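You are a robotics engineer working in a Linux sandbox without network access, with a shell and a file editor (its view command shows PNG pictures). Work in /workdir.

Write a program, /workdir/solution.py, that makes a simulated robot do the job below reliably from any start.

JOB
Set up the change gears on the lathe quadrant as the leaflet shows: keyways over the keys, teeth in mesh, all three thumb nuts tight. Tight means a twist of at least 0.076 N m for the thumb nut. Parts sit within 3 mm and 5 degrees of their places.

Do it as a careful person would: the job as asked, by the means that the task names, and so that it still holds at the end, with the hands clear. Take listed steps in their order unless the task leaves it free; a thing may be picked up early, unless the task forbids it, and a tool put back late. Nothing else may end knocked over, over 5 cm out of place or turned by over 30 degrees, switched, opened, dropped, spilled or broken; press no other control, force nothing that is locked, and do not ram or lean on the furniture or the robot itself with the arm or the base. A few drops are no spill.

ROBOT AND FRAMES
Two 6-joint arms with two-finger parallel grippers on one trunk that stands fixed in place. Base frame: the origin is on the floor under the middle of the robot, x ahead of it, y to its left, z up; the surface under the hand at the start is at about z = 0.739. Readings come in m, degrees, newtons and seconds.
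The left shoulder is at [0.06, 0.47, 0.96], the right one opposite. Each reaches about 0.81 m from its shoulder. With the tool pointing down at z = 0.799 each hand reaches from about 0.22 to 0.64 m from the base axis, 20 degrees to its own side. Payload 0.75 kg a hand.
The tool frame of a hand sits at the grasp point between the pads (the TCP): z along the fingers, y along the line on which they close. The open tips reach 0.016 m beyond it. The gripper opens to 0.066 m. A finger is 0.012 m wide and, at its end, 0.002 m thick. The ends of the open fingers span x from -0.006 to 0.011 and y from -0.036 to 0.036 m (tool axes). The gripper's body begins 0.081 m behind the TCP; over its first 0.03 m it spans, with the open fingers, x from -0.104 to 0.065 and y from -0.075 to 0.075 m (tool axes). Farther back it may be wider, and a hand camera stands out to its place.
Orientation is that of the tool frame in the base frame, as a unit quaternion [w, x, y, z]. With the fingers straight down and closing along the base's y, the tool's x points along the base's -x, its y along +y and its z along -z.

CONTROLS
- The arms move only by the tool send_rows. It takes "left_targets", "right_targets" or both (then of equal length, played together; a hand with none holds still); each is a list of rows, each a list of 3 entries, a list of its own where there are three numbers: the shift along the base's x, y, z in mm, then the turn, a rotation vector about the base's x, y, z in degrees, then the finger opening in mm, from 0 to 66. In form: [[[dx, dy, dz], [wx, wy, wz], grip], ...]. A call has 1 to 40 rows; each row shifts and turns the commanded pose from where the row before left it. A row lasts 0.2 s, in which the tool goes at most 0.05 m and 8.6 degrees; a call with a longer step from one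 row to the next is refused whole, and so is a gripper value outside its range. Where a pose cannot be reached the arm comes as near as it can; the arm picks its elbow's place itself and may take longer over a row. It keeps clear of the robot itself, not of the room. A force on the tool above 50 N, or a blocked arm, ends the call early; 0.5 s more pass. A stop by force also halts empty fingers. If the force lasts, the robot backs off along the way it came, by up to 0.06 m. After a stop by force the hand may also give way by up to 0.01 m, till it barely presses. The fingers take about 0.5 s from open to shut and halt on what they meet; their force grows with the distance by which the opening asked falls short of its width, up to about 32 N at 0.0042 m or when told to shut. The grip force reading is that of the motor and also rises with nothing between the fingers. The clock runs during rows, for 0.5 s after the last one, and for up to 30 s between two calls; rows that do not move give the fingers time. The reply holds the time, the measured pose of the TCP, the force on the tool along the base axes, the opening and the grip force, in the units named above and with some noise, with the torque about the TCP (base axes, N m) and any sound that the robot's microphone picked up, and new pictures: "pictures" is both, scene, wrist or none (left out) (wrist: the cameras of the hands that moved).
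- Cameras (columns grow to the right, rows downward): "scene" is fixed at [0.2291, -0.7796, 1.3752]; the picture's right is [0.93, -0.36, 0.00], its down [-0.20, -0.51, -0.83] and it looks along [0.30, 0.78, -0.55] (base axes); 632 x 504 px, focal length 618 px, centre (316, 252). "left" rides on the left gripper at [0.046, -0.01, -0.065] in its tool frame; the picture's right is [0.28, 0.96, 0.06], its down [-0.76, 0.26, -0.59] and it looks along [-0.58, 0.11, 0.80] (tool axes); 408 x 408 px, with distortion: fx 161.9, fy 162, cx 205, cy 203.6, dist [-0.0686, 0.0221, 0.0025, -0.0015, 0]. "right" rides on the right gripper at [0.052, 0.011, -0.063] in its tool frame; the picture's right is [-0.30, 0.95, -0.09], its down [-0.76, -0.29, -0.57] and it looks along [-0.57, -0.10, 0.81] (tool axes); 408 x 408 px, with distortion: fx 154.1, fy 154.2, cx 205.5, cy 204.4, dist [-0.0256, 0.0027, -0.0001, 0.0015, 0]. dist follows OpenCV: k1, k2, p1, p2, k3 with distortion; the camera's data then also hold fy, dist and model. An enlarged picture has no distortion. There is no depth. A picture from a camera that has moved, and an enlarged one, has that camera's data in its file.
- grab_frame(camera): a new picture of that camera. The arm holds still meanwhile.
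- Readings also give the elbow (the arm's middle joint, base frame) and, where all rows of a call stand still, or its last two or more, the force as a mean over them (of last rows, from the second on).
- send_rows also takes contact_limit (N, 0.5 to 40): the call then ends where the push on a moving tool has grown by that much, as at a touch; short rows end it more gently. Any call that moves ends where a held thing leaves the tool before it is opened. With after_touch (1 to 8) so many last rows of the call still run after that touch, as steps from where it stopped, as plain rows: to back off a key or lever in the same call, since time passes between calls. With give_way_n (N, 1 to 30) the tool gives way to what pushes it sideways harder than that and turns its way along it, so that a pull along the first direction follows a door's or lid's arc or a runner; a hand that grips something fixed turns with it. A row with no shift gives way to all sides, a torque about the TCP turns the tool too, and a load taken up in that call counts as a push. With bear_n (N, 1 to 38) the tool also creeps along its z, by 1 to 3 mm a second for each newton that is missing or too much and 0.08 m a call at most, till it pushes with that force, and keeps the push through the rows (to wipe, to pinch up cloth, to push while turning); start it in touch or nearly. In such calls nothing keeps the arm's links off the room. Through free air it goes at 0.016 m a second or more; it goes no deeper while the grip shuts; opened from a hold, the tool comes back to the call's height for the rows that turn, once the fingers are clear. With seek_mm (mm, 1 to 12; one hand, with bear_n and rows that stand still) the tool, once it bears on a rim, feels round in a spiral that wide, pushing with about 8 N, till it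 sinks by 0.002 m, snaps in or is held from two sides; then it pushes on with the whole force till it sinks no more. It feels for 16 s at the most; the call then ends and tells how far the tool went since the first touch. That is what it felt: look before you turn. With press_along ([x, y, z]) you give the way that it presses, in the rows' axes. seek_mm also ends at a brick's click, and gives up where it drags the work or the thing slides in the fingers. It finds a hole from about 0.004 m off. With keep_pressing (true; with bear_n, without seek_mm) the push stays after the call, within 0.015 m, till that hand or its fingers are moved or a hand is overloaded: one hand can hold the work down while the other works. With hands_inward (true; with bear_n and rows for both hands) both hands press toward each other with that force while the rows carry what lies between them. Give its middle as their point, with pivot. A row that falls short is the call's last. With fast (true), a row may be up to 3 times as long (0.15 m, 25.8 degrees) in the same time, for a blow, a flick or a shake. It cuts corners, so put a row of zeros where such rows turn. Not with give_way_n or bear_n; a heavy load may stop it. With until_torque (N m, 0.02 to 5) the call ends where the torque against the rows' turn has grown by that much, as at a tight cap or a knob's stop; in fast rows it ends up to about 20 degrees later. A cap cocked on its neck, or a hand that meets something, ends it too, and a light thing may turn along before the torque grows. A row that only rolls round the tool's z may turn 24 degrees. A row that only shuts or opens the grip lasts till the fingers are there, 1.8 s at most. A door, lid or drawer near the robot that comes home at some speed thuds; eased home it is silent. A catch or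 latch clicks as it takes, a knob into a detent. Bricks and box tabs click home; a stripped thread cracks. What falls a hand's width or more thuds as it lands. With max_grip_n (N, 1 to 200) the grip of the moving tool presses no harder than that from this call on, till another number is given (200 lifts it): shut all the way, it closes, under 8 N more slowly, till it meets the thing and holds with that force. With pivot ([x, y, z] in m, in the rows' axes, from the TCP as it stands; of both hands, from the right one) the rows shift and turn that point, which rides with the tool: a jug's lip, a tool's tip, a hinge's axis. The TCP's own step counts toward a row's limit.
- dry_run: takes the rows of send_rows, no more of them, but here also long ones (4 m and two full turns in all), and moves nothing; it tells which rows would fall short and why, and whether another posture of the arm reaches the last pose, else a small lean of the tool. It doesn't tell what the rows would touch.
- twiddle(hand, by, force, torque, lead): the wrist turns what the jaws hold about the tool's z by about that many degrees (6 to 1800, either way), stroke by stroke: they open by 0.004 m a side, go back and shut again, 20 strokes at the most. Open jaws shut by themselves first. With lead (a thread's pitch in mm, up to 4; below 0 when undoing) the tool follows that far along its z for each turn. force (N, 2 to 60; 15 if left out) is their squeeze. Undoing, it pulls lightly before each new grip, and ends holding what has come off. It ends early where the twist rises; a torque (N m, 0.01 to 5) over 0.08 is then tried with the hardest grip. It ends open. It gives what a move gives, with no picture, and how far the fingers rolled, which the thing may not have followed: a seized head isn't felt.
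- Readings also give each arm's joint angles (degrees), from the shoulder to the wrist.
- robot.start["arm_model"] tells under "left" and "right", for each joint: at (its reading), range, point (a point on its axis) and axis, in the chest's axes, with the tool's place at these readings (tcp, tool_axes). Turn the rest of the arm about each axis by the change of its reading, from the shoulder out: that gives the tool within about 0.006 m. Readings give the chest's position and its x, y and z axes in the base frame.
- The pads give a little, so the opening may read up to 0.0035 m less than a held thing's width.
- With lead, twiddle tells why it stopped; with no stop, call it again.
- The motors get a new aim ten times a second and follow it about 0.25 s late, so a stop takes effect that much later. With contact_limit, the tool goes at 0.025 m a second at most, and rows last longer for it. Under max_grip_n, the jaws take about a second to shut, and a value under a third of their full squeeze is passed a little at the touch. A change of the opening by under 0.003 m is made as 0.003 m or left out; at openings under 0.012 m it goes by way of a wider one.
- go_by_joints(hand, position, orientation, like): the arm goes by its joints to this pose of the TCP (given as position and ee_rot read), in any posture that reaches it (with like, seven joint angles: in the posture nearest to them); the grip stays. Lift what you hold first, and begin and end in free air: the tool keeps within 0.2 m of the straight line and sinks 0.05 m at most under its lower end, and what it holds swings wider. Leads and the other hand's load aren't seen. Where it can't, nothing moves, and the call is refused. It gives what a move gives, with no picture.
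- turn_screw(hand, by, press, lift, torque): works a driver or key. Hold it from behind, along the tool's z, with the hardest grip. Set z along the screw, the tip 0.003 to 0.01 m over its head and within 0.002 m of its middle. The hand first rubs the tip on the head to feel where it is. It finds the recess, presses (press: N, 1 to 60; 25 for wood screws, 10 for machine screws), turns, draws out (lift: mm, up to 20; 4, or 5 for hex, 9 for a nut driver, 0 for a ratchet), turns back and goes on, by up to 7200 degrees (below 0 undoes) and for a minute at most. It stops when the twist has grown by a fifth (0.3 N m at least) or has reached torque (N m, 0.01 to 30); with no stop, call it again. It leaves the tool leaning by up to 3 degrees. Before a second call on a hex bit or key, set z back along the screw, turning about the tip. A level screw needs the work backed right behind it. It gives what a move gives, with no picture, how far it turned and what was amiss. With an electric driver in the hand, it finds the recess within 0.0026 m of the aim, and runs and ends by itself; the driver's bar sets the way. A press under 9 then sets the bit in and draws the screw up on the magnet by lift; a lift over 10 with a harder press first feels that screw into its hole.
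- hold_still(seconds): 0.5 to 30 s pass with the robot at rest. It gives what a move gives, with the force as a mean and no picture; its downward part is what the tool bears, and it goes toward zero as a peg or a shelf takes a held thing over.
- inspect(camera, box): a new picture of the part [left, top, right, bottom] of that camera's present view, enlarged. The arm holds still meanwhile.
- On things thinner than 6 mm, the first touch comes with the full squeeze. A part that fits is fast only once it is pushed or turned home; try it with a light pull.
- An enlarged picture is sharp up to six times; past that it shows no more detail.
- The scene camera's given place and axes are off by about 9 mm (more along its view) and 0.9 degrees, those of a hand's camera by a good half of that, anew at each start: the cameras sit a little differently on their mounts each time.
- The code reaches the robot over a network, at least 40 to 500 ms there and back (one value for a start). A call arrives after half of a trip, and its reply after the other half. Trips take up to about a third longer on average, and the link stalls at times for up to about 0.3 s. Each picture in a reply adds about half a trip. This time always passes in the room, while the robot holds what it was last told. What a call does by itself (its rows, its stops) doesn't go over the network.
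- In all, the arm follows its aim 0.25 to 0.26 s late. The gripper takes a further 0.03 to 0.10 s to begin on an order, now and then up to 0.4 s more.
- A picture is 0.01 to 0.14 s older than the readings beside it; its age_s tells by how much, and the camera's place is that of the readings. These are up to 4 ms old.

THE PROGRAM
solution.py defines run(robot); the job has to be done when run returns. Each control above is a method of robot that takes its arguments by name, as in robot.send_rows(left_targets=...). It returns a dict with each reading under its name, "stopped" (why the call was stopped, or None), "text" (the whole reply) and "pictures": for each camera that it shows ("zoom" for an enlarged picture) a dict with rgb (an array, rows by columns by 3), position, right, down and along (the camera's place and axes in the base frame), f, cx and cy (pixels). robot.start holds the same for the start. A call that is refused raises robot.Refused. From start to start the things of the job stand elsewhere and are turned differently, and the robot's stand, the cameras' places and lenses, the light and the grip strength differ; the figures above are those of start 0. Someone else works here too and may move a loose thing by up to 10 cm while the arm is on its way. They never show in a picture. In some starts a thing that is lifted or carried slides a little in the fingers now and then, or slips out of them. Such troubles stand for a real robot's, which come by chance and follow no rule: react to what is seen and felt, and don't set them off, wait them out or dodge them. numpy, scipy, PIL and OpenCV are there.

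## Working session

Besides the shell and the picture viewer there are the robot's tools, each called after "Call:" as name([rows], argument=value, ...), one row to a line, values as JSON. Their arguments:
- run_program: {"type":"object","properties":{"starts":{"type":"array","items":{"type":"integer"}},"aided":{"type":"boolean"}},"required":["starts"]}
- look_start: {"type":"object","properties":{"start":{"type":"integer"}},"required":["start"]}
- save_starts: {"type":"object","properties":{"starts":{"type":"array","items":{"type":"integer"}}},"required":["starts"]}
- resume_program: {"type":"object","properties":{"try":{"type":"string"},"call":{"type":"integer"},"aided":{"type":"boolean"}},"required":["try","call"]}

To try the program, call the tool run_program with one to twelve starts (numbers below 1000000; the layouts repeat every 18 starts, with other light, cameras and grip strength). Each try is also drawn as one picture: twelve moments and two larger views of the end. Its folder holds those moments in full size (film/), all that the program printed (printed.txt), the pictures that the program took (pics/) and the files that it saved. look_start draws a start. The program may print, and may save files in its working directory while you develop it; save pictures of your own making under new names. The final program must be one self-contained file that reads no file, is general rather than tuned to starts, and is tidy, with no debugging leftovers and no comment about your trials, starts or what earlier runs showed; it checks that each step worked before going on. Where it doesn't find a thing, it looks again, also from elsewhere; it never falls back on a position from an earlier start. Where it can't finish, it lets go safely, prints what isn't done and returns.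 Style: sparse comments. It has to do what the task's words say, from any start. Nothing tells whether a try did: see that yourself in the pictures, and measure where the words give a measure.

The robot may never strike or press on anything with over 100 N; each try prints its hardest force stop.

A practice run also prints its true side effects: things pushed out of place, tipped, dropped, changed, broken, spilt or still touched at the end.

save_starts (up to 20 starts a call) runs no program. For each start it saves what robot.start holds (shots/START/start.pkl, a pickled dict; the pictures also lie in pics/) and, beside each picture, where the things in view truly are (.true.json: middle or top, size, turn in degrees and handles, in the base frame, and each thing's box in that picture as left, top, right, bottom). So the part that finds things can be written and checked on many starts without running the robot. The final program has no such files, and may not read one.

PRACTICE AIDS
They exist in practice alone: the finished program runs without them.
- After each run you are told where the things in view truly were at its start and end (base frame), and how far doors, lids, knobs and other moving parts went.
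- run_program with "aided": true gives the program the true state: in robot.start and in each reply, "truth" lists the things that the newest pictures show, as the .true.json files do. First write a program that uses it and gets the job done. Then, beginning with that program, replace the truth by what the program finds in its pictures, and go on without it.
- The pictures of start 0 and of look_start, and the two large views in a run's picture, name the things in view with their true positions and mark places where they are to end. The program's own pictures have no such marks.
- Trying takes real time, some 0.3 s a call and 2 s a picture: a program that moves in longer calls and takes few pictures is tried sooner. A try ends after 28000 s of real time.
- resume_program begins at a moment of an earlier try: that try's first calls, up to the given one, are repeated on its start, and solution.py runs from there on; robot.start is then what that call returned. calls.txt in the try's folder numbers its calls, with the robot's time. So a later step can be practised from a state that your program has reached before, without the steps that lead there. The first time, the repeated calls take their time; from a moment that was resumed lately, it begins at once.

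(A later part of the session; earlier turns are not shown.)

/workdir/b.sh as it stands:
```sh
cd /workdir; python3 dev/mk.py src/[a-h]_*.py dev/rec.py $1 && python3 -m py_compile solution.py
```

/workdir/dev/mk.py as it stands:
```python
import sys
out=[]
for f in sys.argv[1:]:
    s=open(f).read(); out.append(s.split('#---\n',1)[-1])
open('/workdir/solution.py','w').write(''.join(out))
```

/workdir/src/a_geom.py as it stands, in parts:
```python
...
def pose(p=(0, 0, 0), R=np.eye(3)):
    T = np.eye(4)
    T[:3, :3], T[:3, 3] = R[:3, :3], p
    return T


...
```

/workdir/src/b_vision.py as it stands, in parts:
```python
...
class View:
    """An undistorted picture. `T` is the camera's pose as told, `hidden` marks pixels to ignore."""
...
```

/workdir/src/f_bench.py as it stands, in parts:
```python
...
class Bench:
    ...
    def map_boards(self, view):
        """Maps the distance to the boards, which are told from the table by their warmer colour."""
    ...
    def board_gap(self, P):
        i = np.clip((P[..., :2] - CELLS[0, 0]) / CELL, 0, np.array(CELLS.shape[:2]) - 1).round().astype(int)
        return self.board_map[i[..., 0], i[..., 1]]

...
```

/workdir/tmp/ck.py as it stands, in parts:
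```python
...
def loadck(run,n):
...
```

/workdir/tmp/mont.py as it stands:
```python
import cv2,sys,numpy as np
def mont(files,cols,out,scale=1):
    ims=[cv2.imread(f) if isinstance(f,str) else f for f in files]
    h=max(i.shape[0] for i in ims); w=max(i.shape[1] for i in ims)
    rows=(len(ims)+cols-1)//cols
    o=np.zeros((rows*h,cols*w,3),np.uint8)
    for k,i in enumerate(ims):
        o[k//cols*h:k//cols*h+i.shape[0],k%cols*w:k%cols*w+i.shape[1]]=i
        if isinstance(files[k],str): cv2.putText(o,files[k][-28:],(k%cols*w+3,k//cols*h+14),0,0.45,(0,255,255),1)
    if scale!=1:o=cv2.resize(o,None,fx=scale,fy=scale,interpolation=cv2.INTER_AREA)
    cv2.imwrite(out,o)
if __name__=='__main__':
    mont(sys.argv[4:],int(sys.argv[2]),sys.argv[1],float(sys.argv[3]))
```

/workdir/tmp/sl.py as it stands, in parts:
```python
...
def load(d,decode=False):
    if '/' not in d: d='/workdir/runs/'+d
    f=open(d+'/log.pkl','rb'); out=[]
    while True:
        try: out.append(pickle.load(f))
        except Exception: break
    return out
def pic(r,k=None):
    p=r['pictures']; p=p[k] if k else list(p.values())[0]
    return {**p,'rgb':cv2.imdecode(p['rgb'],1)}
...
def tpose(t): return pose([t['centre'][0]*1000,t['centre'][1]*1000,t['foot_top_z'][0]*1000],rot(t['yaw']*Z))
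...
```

```bash
cd /workdir && cat src/h_job.py src/i_run.py; cat tmp/fake.py | head -80
```

```text
from g_hands import *
#---


# ---------------------------------------------------------------- the job

LEAFLET = [(BUSH, "A", PLATE), (BUSH, "B", PLATE), (BUSH, "C", PLATE),
           (IRON, "B", LOWER), (STEEL, "A", LOWER), (SPACER, "C", LOWER),
           (BRASS, "B", UPPER), (FIBRE, "C", UPPER), (SPACER, "A", UPPER),
           (NUT, "A", SHOULDER), (NUT, "B", SHOULDER), (NUT, "C", SHOULDER)]
KEY_TURNS = {"A": -0.8, "B": 0.0, "C": -3.0}
MATES = {STEEL: IRON, FIBRE: BRASS}
PITCH, STROKE = 1.25, 290
TIGHT = 0.076  # N m


class Job(Hands):

    def __init__(self, robot):
        super().__init__(robot)
        self.refused, self.keys, self.home = robot.Refused, dict(KEY_TURNS), None

    def persist(self, step, *args, tries=16):
        """Repeats a step until it works, putting things in order after each setback."""
        trouble = None
        for self.setbacks in range(tries):
            try:
                if trouble:
                    self.let_all_go()
                if not self.quadrant.found:
                    self.locate_quadrant()
                return step(*args)
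            except (Setback, self.refused) as setback:
                trouble = setback
                trace("SETBACK", setback)
        raise Failure(trouble)

    def let_all_go(self):
        for arm in self.arms:
            if arm.part and arm.opening < 6:
                self.let_go(arm, None)
            elif arm.part:
                self.set_aside(arm)
            elif arm.gap < arm.opening:
                arm.release()

    def stand_clear(self):
        for action in [self.let_all_go] + [lambda arm=arm: self.rest(arm) for arm in self.arms]:
            try:
                action()
            except (Setback, self.refused) as setback:
                print(f"The hands may not be clear: {setback}.")

    def survey(self):
        for arm in self.arms:
            if not any(self.see_fingers(self.peer(self.quadrant.pose[:3, 3] + dx * X, 170, arm).arm)
                       for dx in (-120, -190, -50, 20)):
                raise Failure(f"the {arm.side} camera does not show the fingers")
            self.persist(self.calibrate, arm, [(170, 20, 0, 0), (120, 10, 45, 0), (150, 35, -45, 15),
                                               (110, 10, 0, -15), (200, 10, -20, 0)], tries=3)
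        self.clear_view()
        self.map_boards(self.scene.snap(around([450, 0, TABLE], [300, 640, 0])))
        self.search(self.scene, PATCHES)
        self.home = self.quadrant.pose

    def draw_near(self):
        """Brings the quadrant to where both hands can work on it from straight above."""
        self.locate_parts(*KIT)
        askew = wrap(heading(self.home[:3, 1]), 180)
        Q = self.home @ spin(np.clip(askew, 5, 25) - askew)
        middle = apply(Q, np.r_[np.add(STUDS["A"], STUDS["C"]) / 2, 0])
        dx = max(285 - middle[0], STAND[0] + 35 - apply(Q, FOOTPRINT * self.belief.scale)[:, 0].min())
        self.move_quadrant([pose([dx, y - middle[1], 0]) @ Q for y in (0, 15, -15)], STUD, PLATE)

    def get_bearings(self):
        for arm in self.arms[::-1]:
            self.rise(arm)
            arm.grip(66)
            self.calibrate(arm, [(90, 0, roll, 0) for roll in (-140, -70, 0, 70, 140)])

    def meshing(self, kind, stud, near):
        """The turn of the gear, next to `near`, at which its teeth fall between those of its mate."""
        if kind not in MATES:
            return near
        line = heading(np.subtract(STUDS[stud], STUDS["B"]))
        turn = line + 180 + (MATES[kind].teeth * (line - self.keys["B"]) - 180) / kind.teeth
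        return near + wrap(turn - near, 360 / kind.teeth)

    def coax(self, arm, T, twist):
        """Stirs a part that has caught at `T`. Gives how far that let it sink."""
        lead = np.zeros(6)
        for stir in (0.7, 1.0, 1.3):
            arm.bear(nudge(T, lead), 4, stir, twist)
            error = offset(arm.pose, T)
            trace("coax", stir, error.round(1))
            if error[2] < -1.2:
                return -error[2]
            lead[:2] -= 0.6 * error[:2]
        return 0

    def press(self, arm, at, z, bottom, most):
        """Pushes down through the poses `at(z)`, no harder than it takes. Gives the height that it got to."""
        force, lead = 5, np.zeros(6)
        for _ in range(30):
            arm.bear(nudge(at(z - 1), lead), force)
            error = offset(arm.pose, at(z))
            if arm.stopped:
                return z
            z += error[2] / self.belief.scale
            trace("press", force, z, error.round(1), tshow(arm))
            if z < bottom - 2.5 or (force == most and error[2] > -0.5):
                break
            force = min(force + 5 * (error[2] > -3), most)
            lead[:2] = np.clip(lead - 0.4 * error, -3, 3)[:2]
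        arm.bear(at(z), 2)
        return z

    def thread(self, arm, stud, bottom):
        """Lowers the held part over its stud. Where it stays caught, lifts it, looks and aims anew."""
        kind, turn = arm.part.kind, self.keys[stud]
        if bottom == UPPER:
            turn += 0.8 * (self.meshing(kind, stud, turn) - turn)

        def at(z):
            return putting(arm, kind, self.quadrant.seat(stud, z, turn), arm.hold)

        z = TIP + 12
        self.travel(arm, at(z))
        for attempt in range(8):
            self.watch_hold(arm)
            self.watch_quadrant(arm)
            if angle(at(z)[:3, 2], -Z) > 10:
                raise Setback(f"the {kind.name} has swung between the fingers")
            if z > TIP + 5:
                arm.settle(at(TIP + 5), 1.3, 3)
            z = min(z, (SHOULDER if kind in TIGHT_FITS else TIP) + 3.3)
            sunk = arm.settle(at(z), 0.6, 6) < 1.8
            while sunk:
                z = self.lower(arm, at, z, bottom - 3)
                trace("thread", kind.name, stud, attempt, z, bottom, tshow(arm))
                if z < bottom + 1.3:
                    return
                sunk = self.coax(arm, at(z), min(attempt, 4))
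                z -= sunk
                if kind in TIGHT_FITS and z < SHOULDER + 1:
                    z, sunk = self.press(arm, at, z, SHOULDER, 12), False
                    if z < SHOULDER - 2 and self.engaged(arm):
                        turn = self.meshing(kind, stud, KEY_TURNS[stud]) if bottom == LOWER else turn
                        self.lower(arm, at, z, bottom - 3)
                        return
            z = max(z, SHOULDER if kind in TIGHT_FITS else 0) + 5
            arm.line(at(z), learn=0)
        raise Setback(f"the {kind.name} does not go over stud {stud}")

    def engaged(self, arm):
        """Tells whether the held part has gone onto the bush, rather than tipped between the fingers."""
        self.watch_hold(arm)
        T = inv(self.quadrant.pose) @ arm.pose @ arm.hold
        trace("engaged", T[2, 3] / self.belief.scale, angle(T[:3, 2], Z))
        return T[2, 3] / self.belief.scale < SHOULDER - 1 and angle(T[:3, 2], Z) < 5

    def examine(self, kind, stud, z):
        """Pose of the part that is about that high on the stud, seen from the stud's foot; None if it is not there."""
        camera = self.peer(self.quadrant.seat(stud, z + kind.height)[:3, 3], 70, self.working)
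        self.watch_quadrant(camera.arm, 2.5, 2)
        for doubt in ((1.5, 2, 3), (4, 5, 5)):
            guess = self.quadrant.seat(stud, z, self.keys[stud])
            T = self.measure(camera, kind.on_stud(z), guess, *doubt)
            if T is not None and norm(offset(T, guess)[:2]) < 2.5:
                T = inv(self.quadrant.seat(stud, 0)) @ T
                self.keys[stud] = heading(T[:3, 0])
                trace("EXAMINE", kind.name, stud, (offset(T, np.eye(4)) / [1, 1, self.belief.scale, 1, 1, 1]).round(1), tshow(camera.arm))
                return pose(T[:3, 3] / self.belief.scale, T)
        return None

    def nearest_part(self, kind, stud):
        self.locate_parts(kind)
        loose = [part for part in self.parts if part.kind is kind and part.place == "table"]
        if not loose:
            raise Failure(f"no {kind.name} can be found")
        return min(loose, key=lambda part: norm(part.middle - self.quadrant.seat(stud, UPPER)[:3, 3]))

    def fetch(self, part, stud, bottom):
        """Puts the part on its stud, or, where the grip does not suit that, on the table for a better one."""
        kind, seat = part.kind, self.quadrant.seat(stud, bottom, self.keys[stud])
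        arm = self.pick(part, seat)
        T = putting(arm, kind, seat, arm.hold)
        if self.suits(arm, kind, T, self.obstacles(seat[:3, 3])) > 60 or not arm.reaches(T, 0.4):
            return self.set_aside(arm)
        self.thread(arm, stud, TIP if kind is NUT else bottom)
        if kind is NUT:
            arm.roll(120, PITCH)
        self.let_go(arm, "table")

    def push_home(self, kind, stud, T, bottom):
        """Presses a tight part down its bush with the fingertips, nearer to its high side. Gives its new pose."""
        arm, aside, start = self.working, np.clip(np.degrees(T[2, 0]) * 3, -4, 4), max(T[2, 3], UPPER) + 4

        def at(z):
            seat = self.quadrant.seat(stud, z + kind.height, self.keys[stud]) @ pose(aside * (T[2, 3] < bottom + 4) * X)
            inward = seat[:3, 0] @ (seat[:3, 3] - arm.chain.shoulder) < 0
            return seat @ spin(180 * inward) @ pose(R=DOWN) @ pose(-FINGER_TIP.mean(0) * [1, 0, 1])

        self.travel(arm, at(TIP + 15))
        self.watch_quadrant(arm)
        arm.grip(*[(20.2 if kind is SPACER else 22) * self.belief.scale] * 3)
        arm.settle(at(start), 0.6, 5)
        z = self.lower(arm, at, start, bottom - 3)
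        if z > bottom + 8:
            self.keys[stud] = self.meshing(kind, stud, self.keys[stud])
        z = self.press(arm, at, z, bottom, 42)
        return self.quadrant.seat(stud, max(z, bottom), self.keys[stud])

    def mount(self, kind, stud, bottom):
        """Looks how far the part has got and does what is left, until it is seen on its seat."""
        pushes = 0
        for _ in range(12):
            part = self.nearest_part(kind, stud)
            if kind in MATES:
                self.examine(MATES[kind], "B", bottom)
            x, y, z = apply(inv(self.quadrant.seat(stud, 0)), part.pose[:3, 3]) / self.belief.scale
            arrived = np.hypot(x, y) < 15 and (part.key_known or kind is not BUSH)
            T = self.examine(kind, stud, max(z, bottom)) if arrived else None
            if T is None or not bottom - 3 < T[2, 3] < {BUSH: PLATE + 3, NUT: TIP + 2}.get(kind, SHOULDER):
                if kind in TIGHT_FITS and T is None:
                    self.examine(BUSH_TOP, stud, PLATE)
                self.fetch(part, stud, bottom)
            elif kind in TIGHT_FITS and max(T[2, 3] - bottom - 0.5, angle(T[:3, 2], Z)) > 1 + 0.3 * min(pushes, 4):
                part.put(self.push_home(kind, stud, T, bottom), 3, 2, 5)
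                pushes += 1
            else:
                if kind is NUT:
                    self.tighten(part, stud, T[2, 3])
                part.place = "stud"
                return self.quadrant.fitted.append((kind, np.r_[STUDS[stud], bottom]))
        raise Setback(f"the {kind.name} does not go home on stud {stud}")

    def wind(self, arm, step, idle):
        """Turns the nut on by a stroke, in steps. Tells whether it took clearly more twist than a tight one must."""
        turned, twists = 0, [0]
        while turned + step <= STROKE:
            by = 2.5 if twists[-1] > TIGHT else step
            arm.roll(by, PITCH)
            turned += by
            twists.append(arm.twist - np.median(idle))
            trace("wind", turned, np.median(idle), twists[-1], arm.opening, tshow(arm))
            if twists[-1] > 3 * TIGHT or min(twists[-2:]) > 1.5 * TIGHT:
                return True
            idle.append(arm.twist)
        return False

    def tighten(self, nut, stud, z):
        """Runs the nut down stroke by stroke, until on its seat it has proved tight in two grips."""
        arm, scale, proofs, idle = self.nearest_arm(nut.middle), self.belief.scale, 0, [0.12] * 3

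        def where():
            seat = self.quadrant.seat(stud, z)
            return grasp(NUT, seat, scale, heading(seat[:3, 3] - arm.chain.shoulder) + STROKE / 2, 0)

        def look():
            nonlocal z
            self.watch_quadrant(arm, 1.5, 2 + 4 * proofs)
            T = self.measure(arm.camera, NUT.on_stud(z), self.quadrant.seat(stud, z), 1, 0.5, 1)
            if T is None:
                raise Setback(f"the nut is not seen on stud {stud}")
            nut.put(T, 3, 2, 5)
            z = (T[2, 3] - self.quadrant.pose[2, 3]) / scale

        self.travel(arm, raised(where(), 30))
        arm.grip(self.opening_for(NUT))
        self.close_in(arm, where, 9, look)
        for _ in range(18):
            arm.settle(where(), 0.45)
            if not arm.clasp(NUT.width * scale):
                raise Setback(f"the fingers missed the nut on stud {stud}")
            step = 3 if proofs else 7 if z < SHOULDER + 2.6 else STROKE / 5
            proofs = proofs + 1 if self.wind(arm, step, idle) else 0
            arm.grip(self.opening_for(NUT))
            if proofs == 2:
                return self.rise(arm)
            arm.roll(wrap(heading(arm.pose[:3, 1]) - heading(where()[:3, 1]) + 160) - 160, step=22)
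            look()
        raise Setback(f"the nut on stud {stud} does not get tight")

    def put_back(self):
        self.persist(self.move_quadrant, [self.home], SPACER, UPPER + 2, tries=8)

    def steps(self):
        return ([(self.survey,), (self.draw_near,), (self.get_bearings,)] + [(self.mount, *item) for item in LEAFLET]
                + [(self.put_back,)])
from h_job import *
#---


def run(robot):
    job = Job(robot)
    try:
        for step in job.steps():
            job.persist(*step)
    except Failure as failure:
        left = [f"{kind.name} on stud {stud}" for kind, stud, _ in LEAFLET[len(job.quadrant.fitted) - 1:]]
        print(f"Stopped: {failure}. Not done: {', '.join(left) or 'putting the quadrant back'}.")
    job.stand_clear()
from sl import *
import os,builtins,time; os.chdir('/workdir')
from stats import truth
builtins.trace=lambda *a: print(*[f'{x:.2f}' if isinstance(x,float) else x for x in a],end=' | ')
from h_job import *
class FR:
    Refused=KeyError
    def __init__(s,n): s.start=pickle.load(open(f'shots/{n}/start.pkl','rb'))
def fake(n):
    j=Job(FR(n)); T=truth(n); q=[t for t in T if 'quad' in t['name']][0]
    j.belief.x[0]=q['size'][0]/.2218-1
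    j.quadrant.put(raised(tpose(q),1.5),1,1,1); j.home=j.quadrant.pose
    for t in T:
        if t['name'] in KINDS:
            p=next(p for p in j.missing if p.kind is KINDS[t['name']]); p.put(tpose(t),1,1,1); p.place='table'
    free=np.ones(CELLS.shape[:2],np.uint8)
    for t in T:
        if 'board' in t['name']:
            P=apply(inv(tpose(t)),np.dstack([CELLS,0*CELLS[...,0]]))[...,:2]; free[(abs(P)<np.array(t['size'][:2])*500).all(-1)]=0
    o,i=(cv2.distanceTransform(m,cv2.DIST_L2,5) for m in (free,1-free)); j.board_map=CELL*(o-i)
    return j
```

```bash
cd /workdir && cat tmp/ck.py; cat dev/rec.py; ls tmp | tr '\n' ' '; grep -l svy tmp/*.py
```

```text
import os,sys,types,pickle
def loadck(run,n):
    src=open('/workdir/solution.py').read(); cwd=os.getcwd(); os.makedirs('/tmp/ck',exist_ok=True); os.chdir('/tmp/ck')
    m=types.ModuleType('solution'); sys.modules['solution']=m; exec(compile(src,'/workdir/solution.py','exec'),m.__dict__); os.chdir(cwd)
    class R: Refused=KeyError; n=0; truth=[]; last={}
    m.RB=R; m.say=print
    class U(m._U):
        def find_class(s,mod,name):
            return getattr(m,name) if hasattr(m,name) and not mod.startswith(('numpy','scipy','builtins','copyreg')) else super().find_class(mod,name)
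    return m,U(open(f'/workdir/runs/{run}/ck{n}.pkl','rb')).load()[0]
#---


import pickle,time,os,traceback
cv2.setNumThreads(1)
np.set_printoptions(precision=2,suppress=True,linewidth=220,legacy='1.25')
_f=open('out.txt','w'); _log=open('log.pkl','wb'); RB=None
def say(*a): print(RB.n if RB else 0,*[f'{x:.2f}' if isinstance(x,(float,np.floating)) else x for x in a],file=_f,flush=True)
def _slim(r):
    r=dict(r); r.pop('text',None)
    if r.get('pictures'): r['pictures']={k:{**p,'rgb':cv2.imencode('.jpg',p['rgb'],[1,96,cv2.IMWRITE_JPEG_SAMPLING_FACTOR,cv2.IMWRITE_JPEG_SAMPLING_FACTOR_444])[1]} for k,p in r['pictures'].items()}
    return r
def keep(*a): pickle.dump(a,_log); _log.flush()
class Rec:
    def __init__(s,robot):
        global RB; RB=s; s.r=robot; s.start=robot.start; s.Refused=robot.Refused; s.n=0; s.truth=robot.start.get('truth',[]); s.last=robot.start; keep('start',0,{},_slim(robot.start))
    def __getattr__(s,n):
        def f(**k):
            r=getattr(s.r,n)(**k); s.n+=1; keep(n,s.n,k,_slim(r)); s.last=r
            if r.get('pictures') and 'truth' in r: s.truth=r['truth']
            for p in (r.get('pictures') or {}).values(): p['n']=s.n
            odd=[l for l in r['text'].split('\n') if not l.startswith(('left_','right_','left joints','right joints','chest','clock','stops so far'))]
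            if odd and n=='send_rows': say('TEXT',odd)
            return r
        return f
_vi=View.__init__
def _vinit(s,p): _vi(s,p); s.n=p.get('n',0)
View.__init__=_vinit
_fi=Fit.__init__
def _finit(s,views,edges,T,info): _fi(s,views,edges,T,info); s.edges=edges
Fit.__init__=_finit
def tpose(t): return pose([t['centre'][0]*1000,t['centre'][1]*1000,t['foot_top_z'][0]*1000],rot(t['yaw']*Z))
def nameof(t): return getattr(getattr(t,'kind',None),'name',None) or getattr(t,'name',None) or getattr(t,'side','quadrant')
def terr(name,T):
    c=[t for t in RB.truth if name in t['name'] and 'foot_top_z' in t and name not in('left','right')]
    if not c: return ''
    t=min(c,key=lambda t:norm((tpose(t)-T)[:3,3])); return np.r_[(T-tpose(t))[:3,3],wrap(heading(T[:3,0])-t['yaw'])].round(1)
def tshow(arm):
    r=RB.last; s=arm.side; p=apply(arm.pose,16*Z)/1000
    T=[t for t in r.get('truth',[]) if 'foot_top_z' in t and 'quad' not in t['name'] and 'board' not in t['name'] and norm((np.array(t['centre'])-p)[:2])<.02]
    T=sorted(T,key=lambda t:t['foot_top_z'][0]); Q=[t for t in r.get('truth',[]) if 'quad' in t['name']]; q=Q[0]['yaw'] if Q else 0
    return f"F{r.get(s+'_force',[0,0,0])[2]:.0f} q{q:.0f} "+'|'.join(f"{t['name'].split()[1][:3]} {round(t['centre'][0]*1000)},{round(t['centre'][1]*1000)} {round(t['foot_top_z'][0]*1000)} y{wrap(t['yaw']-q):.0f} t{t.get('tilt')}" for t in (T[:1] if len(T)>1 and 'nut' not in T[-1]['name'] else [])+T[-1:])
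def keepfit(name,fit,score): keep('fit',fit.views[0].n,{},dict(name=name,T=fit.T,edges=np.float32(fit.edges),score=score,info=fit.info,hidden=cv2.imencode('.png',fit.views[0].hidden)[1]))
def trace(what,*a):
    if what in('look','measure'):
        cam,thing,fit,score,guess=a; keepfit(nameof(thing),fit,score)
        say(what,cam.name,nameof(thing),score,'seen',fit.seen,'inn',(both(cam.pose)@offset(fit.T,guess)).round(1),'err',terr(nameof(thing),cam.to_base(fit.T)))
    elif what=='keyed' and (a[0]=='thumb nut' or a[1]==0 and a[2]-a[3]>2.9): pass
    elif what=='identify':
        if len(a)>3:
            cam,spot,score,kind,tilt,fit=a; keepfit('id '+kind.name,fit,score); say('id',cam.name,spot.round(),score,kind.name,tilt,terr(kind.name,cam.to_base(fit.T)))
    else: say(what,*a)
    if what=='SETBACK':
        global NSET; NSET+=1
        if NSET>=MAXSET: raise Abort()
class _P(pickle.Pickler):
    def persistent_id(s,o):
        if isinstance(o,Rec): return 'RB'
        if o is RB.Refused: return 'RB.Refused'
        if isinstance(o,Kind) or (isinstance(o,type) and globals().get(o.__name__) is o): return next(k for k,v in globals().items() if v is o)
class _U(pickle.Unpickler):
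    def persistent_load(s,k): return eval(k)
View.__getstate__=lambda s:{k:v for k,v in s.__dict__.items() if k in('q','T','f','c','size','n')}
class Abort(BaseException): pass
JOB=None; STEP=0; RESUME=None; MAXSET=20; NSET=0; LAST=99; SCRIPT=None
def checkpoint(tag):
    with open(f'ck{RB.n}.pkl','wb') as f: _P(f).dump((JOB,STEP))
    say('CK',tag)
_thread=Job.thread
DROPS={}; DROPPED=set(); START=int(os.getcwd().split('start')[-1]) if 'start' in os.getcwd() else 0
def _th(s,arm,stud,bottom):
    if STEP>=DROPS.get(START,99) and STEP not in DROPPED:
        DROPPED.add(STEP); g=np.random.default_rng([START,STEP]); d=np.r_[g.normal(size=2)*g.choice([1.5,5,10]),g.uniform(0,25)]
        T=putting(arm,arm.part.kind,s.quadrant.seat(stud,TIP+8,s.keys[stud]),arm.hold)
        s.travel(arm,pose(d)@T); arm.grip(66,66); s.rise(arm); arm.grip(0,0); say('INJECT',d.round())
        checkpoint('dropped'); raise Setback('injected drop')
    return _thread(s,arm,stud,bottom)
Job.thread=_th
def run(robot):
    global JOB,STEP
    t0=time.time(); Rec(robot); first=0
    if RESUME: JOB,first=_U(open('/workdir/runs/%s/ck%d.pkl'%RESUME,'rb')).load(); RB.n=RESUME[1]; JOB.__dict__.setdefault('pegs',[]); DROPPED.add(first); JOB.let_all_go()
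    else: JOB=Job(RB)
    try:
        if SCRIPT: STEP=first; SCRIPT(JOB)
        else:
            for STEP,step in list(enumerate(JOB.steps()))[first:LAST+1]:
                checkpoint(f'{STEP} '+' '.join(getattr(x,'__name__',None) or getattr(x,'name',None) or str(x) for x in step)); JOB.persist(*step)
            JOB.stand_clear()
        say('DONE')
    except (Exception,Abort): say('CRASH',traceback.format_exc()[-900:]); JOB.stand_clear()
    say('time',time.time()-t0)
a.png b.png bm.pkl bm.py bm2.py bs.py ck.py cm.py d007.pkl dr.py e.py e1.py e2.py e3.py ed.py fake.py fing.pkl fl.py fl2.py fn.sh fr.pkl fr.py hh.py j24.pkl ld.py leaf.png leaf.py lg.py lk.py mkds.py mont.py mv.py nut.py o peg.py peg2.py peg3.py peg4.py peg5.py ph.py plot.py ps.txt qposes.pkl qt.py s s1.py sf.py sl.py stats.py stats2.py svy.pkl t.py t1.py t2.py t3.py t36.py t39.py t4.py t48.py t48b.py t48c.py t5.py t6.py t7.py t8.py t9.py tr.py ts.py tt.py vb.py tmp/bm.py
tmp/mkds.py
```

```bash
cd /workdir/tmp && cat bm.py | head -40; cat bm2.py | head -50; cat mkds.py
```

```text
from ck import *
import numpy as np, cv2
from sl import pic
from mont import mont
import json,glob
def BT(l): return [t for k in (l,l+18) for f in glob.glob(f'/workdir/shots/{k}/pics/*.true.json') for t in json.load(open(f))['things']]
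D=pickle.load(open('svy.pkl','rb')); M=[]
for d in D:
    m,J=loadck(d['run'],d['n']); e=d['es'][0]; view=m.View(pic(e[3])); tr=e[3]['truth']
    q=[t for t in tr if 'quad' in t['name']][0]
    off=(J.quadrant.pose[:3,3]-m.tpose(q)[:3,3])
    C=m.inv(J.scene.pose); self=J
    table = np.median(view.sample(view.uv(m.apply(C @ self.quadrant.pose, m.FOOTPRINT * [1.15, 1.7, 1]))), axis=0)
    W=[];S=[]
    for z in (J.table,J.table+12):
        uv = view.uv(m.apply(C, np.dstack([m.CELLS, np.full(m.CELLS.shape[:2], z)])))
        W.append((view.sample(uv) - table) @ [0, 1, 0.5]); S.append(view.shows(uv))
    B=[(np.array(t['centre'][:2])*1000+off[:2],np.array(t['size'][:2])*1000,t['yaw']) for t in BT(int(d['run'].split('start')[1])%18) if 'board' in t['name']]
    M.append(dict(run=d['run'],W=np.float32(W),S=np.array(S),B=B))
pickle.dump(M,open('bm.pkl','wb'))
ims=[]
for x in M:
    w=(x['W']>0.3).all(0)&x['S'].all(0); im=np.dstack([w*200+(~x['S'].all(0))*80]*3).astype(np.uint8)[::-1,::-1].copy()
    cv2.putText(im,x['run'],(100,145),0,0.45,(0,255,255),1); ims.append(im)
mont(ims[-40:],5,'a.png')
from sl import *
import time
from scipy.optimize import minimize
from f_bench import CELLS,CELL
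BOARD_SIZE=np.array([267.5,210])
def rectangle_gap(P, x, y, turn, length):
    d = abs((P - [x, y]) @ spin(turn)[:2, :2]) - length * np.array([1, 0.785]) / 2
    return norm(np.maximum(d, 0), axis=-1) + np.minimum(d.max(-1), 0)
def fit_board(wood):
    centre = CELLS[cv2.minMaxLoc(cv2.blur(wood, (45, 45), borderType=cv2.BORDER_CONSTANT))[3][::-1]]
    near = norm(CELLS - centre, axis=2) < 250
    P,w=CELLS[near],wood[near]
    fits = [minimize(lambda board: w @ np.tanh(rectangle_gap(P, *board) / 6), [*centre, turn, 270],
                     bounds=[(None, None)] * 3 + [(240, 295)], tol=1e-5) for turn in (0, 45, 90, 135)]
    return min(fits, key=lambda fit: fit.fun).x
for x in pickle.load(open('bm.pkl','rb')):
    t=time.time()
    wood=np.float32(x['S'].all(0)*((x['W']>0.3).all(0)*2.-1)); out=''
    for _ in range(2):
        b=fit_board(wood); wood[rectangle_gap(CELLS,*b)<10]=-1
        if not x['B']: continue
        c,s,y=min(x['B'],key=lambda B:norm(B[0]-b[:2]))
        out+=str(np.r_[b[:2]-c,wrap(b[2]-y-90,180),b[3]-s[1]].round(1))
    print(x['run'],out,round(time.time()-t,1))
from ck import *
from lg import *
import numpy as np, glob, re
D=[]
for d in sorted(glob.glob('/workdir/runs/0[34]*_start*')):
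    run=d.split('/')[-1]
    try:
        n=int([l for l in open(d+'/out.txt') if 'CK 1 draw' in l][0].split()[0])
        m,J=loadck(run,n)
    except Exception as e: print(run,'skip',repr(e)[:60]); continue
    es=[e for e in stream(run,40,n) if e[0]=='inspect' and e[2]['camera']=='scene']
    i=[k for k,e in enumerate(es) if e[2]['box'][2]-e[2]['box'][0]>560]
    if not i: print(run,'nofull'); continue
    es=es[i[0]:i[0]+16]
    if not es[0][3].get('truth'): print(run,'notruth'); continue
    D.append(dict(run=run,n=n,es=es))
pickle.dump(D,open('svy.pkl','wb')); print(len(D))
```

```bash
cd /workdir && sh b.sh && cd tmp && cat > bm3.py <<'E'
from ck import *
import numpy as np, cv2,time
from sl import pic
import json,glob
def BT(l): return [t for k in (l,l+18) for f in glob.glob(f'/workdir/shots/{k}/pics/*.true.json') for t in json.load(open(f))['things']]
D=pickle.load(open('svy.pkl','rb'))
for d in D[-12:]:
    m,J=loadck(d['run'],d['n']); e=d['es'][0]; view=m.View(pic(e[3])); tr=e[3]['truth']
    q=[t for t in tr if 'quad' in t['name']][0]
    off=(J.quadrant.pose[:3,3]-m.tpose(q)[:3,3]); t0=time.time()
    J.map_boards(view)
    print(d['run'],[round(float(J.board_gap(np.array(t['centre'])*1000+off))) for t in tr if 'board' in t['name']],round(time.time()-t0,1))
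E
python3 bm3.py
```

```text
044_start35 [] 2.1
045_start26 [] 2.0
045_start27 [] 2.0
045_start29 [] 2.2
045_start36 [] 2.4
045_start37 [] 2.3
045_start38 [] 1.7
045_start40 [] 1.8
045_start41 [] 2.1
045_start45 [] 2.2
045_start48 [] 2.2
045_start52 [] 2.2
```

```bash
cd /workdir/tmp && sed -i "s/for t in tr if 'board' in t\['name'\]\]/for t in BT(int(d['run'].split('start')[1])%18) if 'board' in t['name']]/" bm3.py && python3 bm3.py
```

```text
044_start35 [-114, -113, -114, -113, -114, -113] 2.2
045_start26 [-104, -104, -104, -104, -104, -104, -104, -104, -104, -104, -104, -104] 2.1
045_start27 [-106, -106, -106, -106, -106, -106, -106, -106, -106] 2.0
045_start29 [-102, -102, -102, -102, -101, -102, -101, -102, -101] 2.2
045_start36 [-110, -109, -110, -109, -110, -109, -109, -109, -109] 2.3
045_start37 [-114, -112, -114, -112, -114, -112, -114, -112, -114, -112, -114, -112] 2.3
045_start38 [-101, -101, -101] 1.8
045_start40 [-114, -111, -114, -111, -114, -111, -111, -114, -111, -114, -111, -114] 2.0
045_start41 [-114, -114, -114, -114, -114, -114] 2.1
045_start45 [-106, -103, -106, -103, -106, -103, -103, -103, -103] 2.0
045_start48 [-112, -114, -112, -114, -112, -114, -114, -112, -114, -112, -114, -112] 2.1
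045_start52 [-113, -113, -113, -113, -113, -113, -113, -113, -113, -113, -113, -113] 2.2
```

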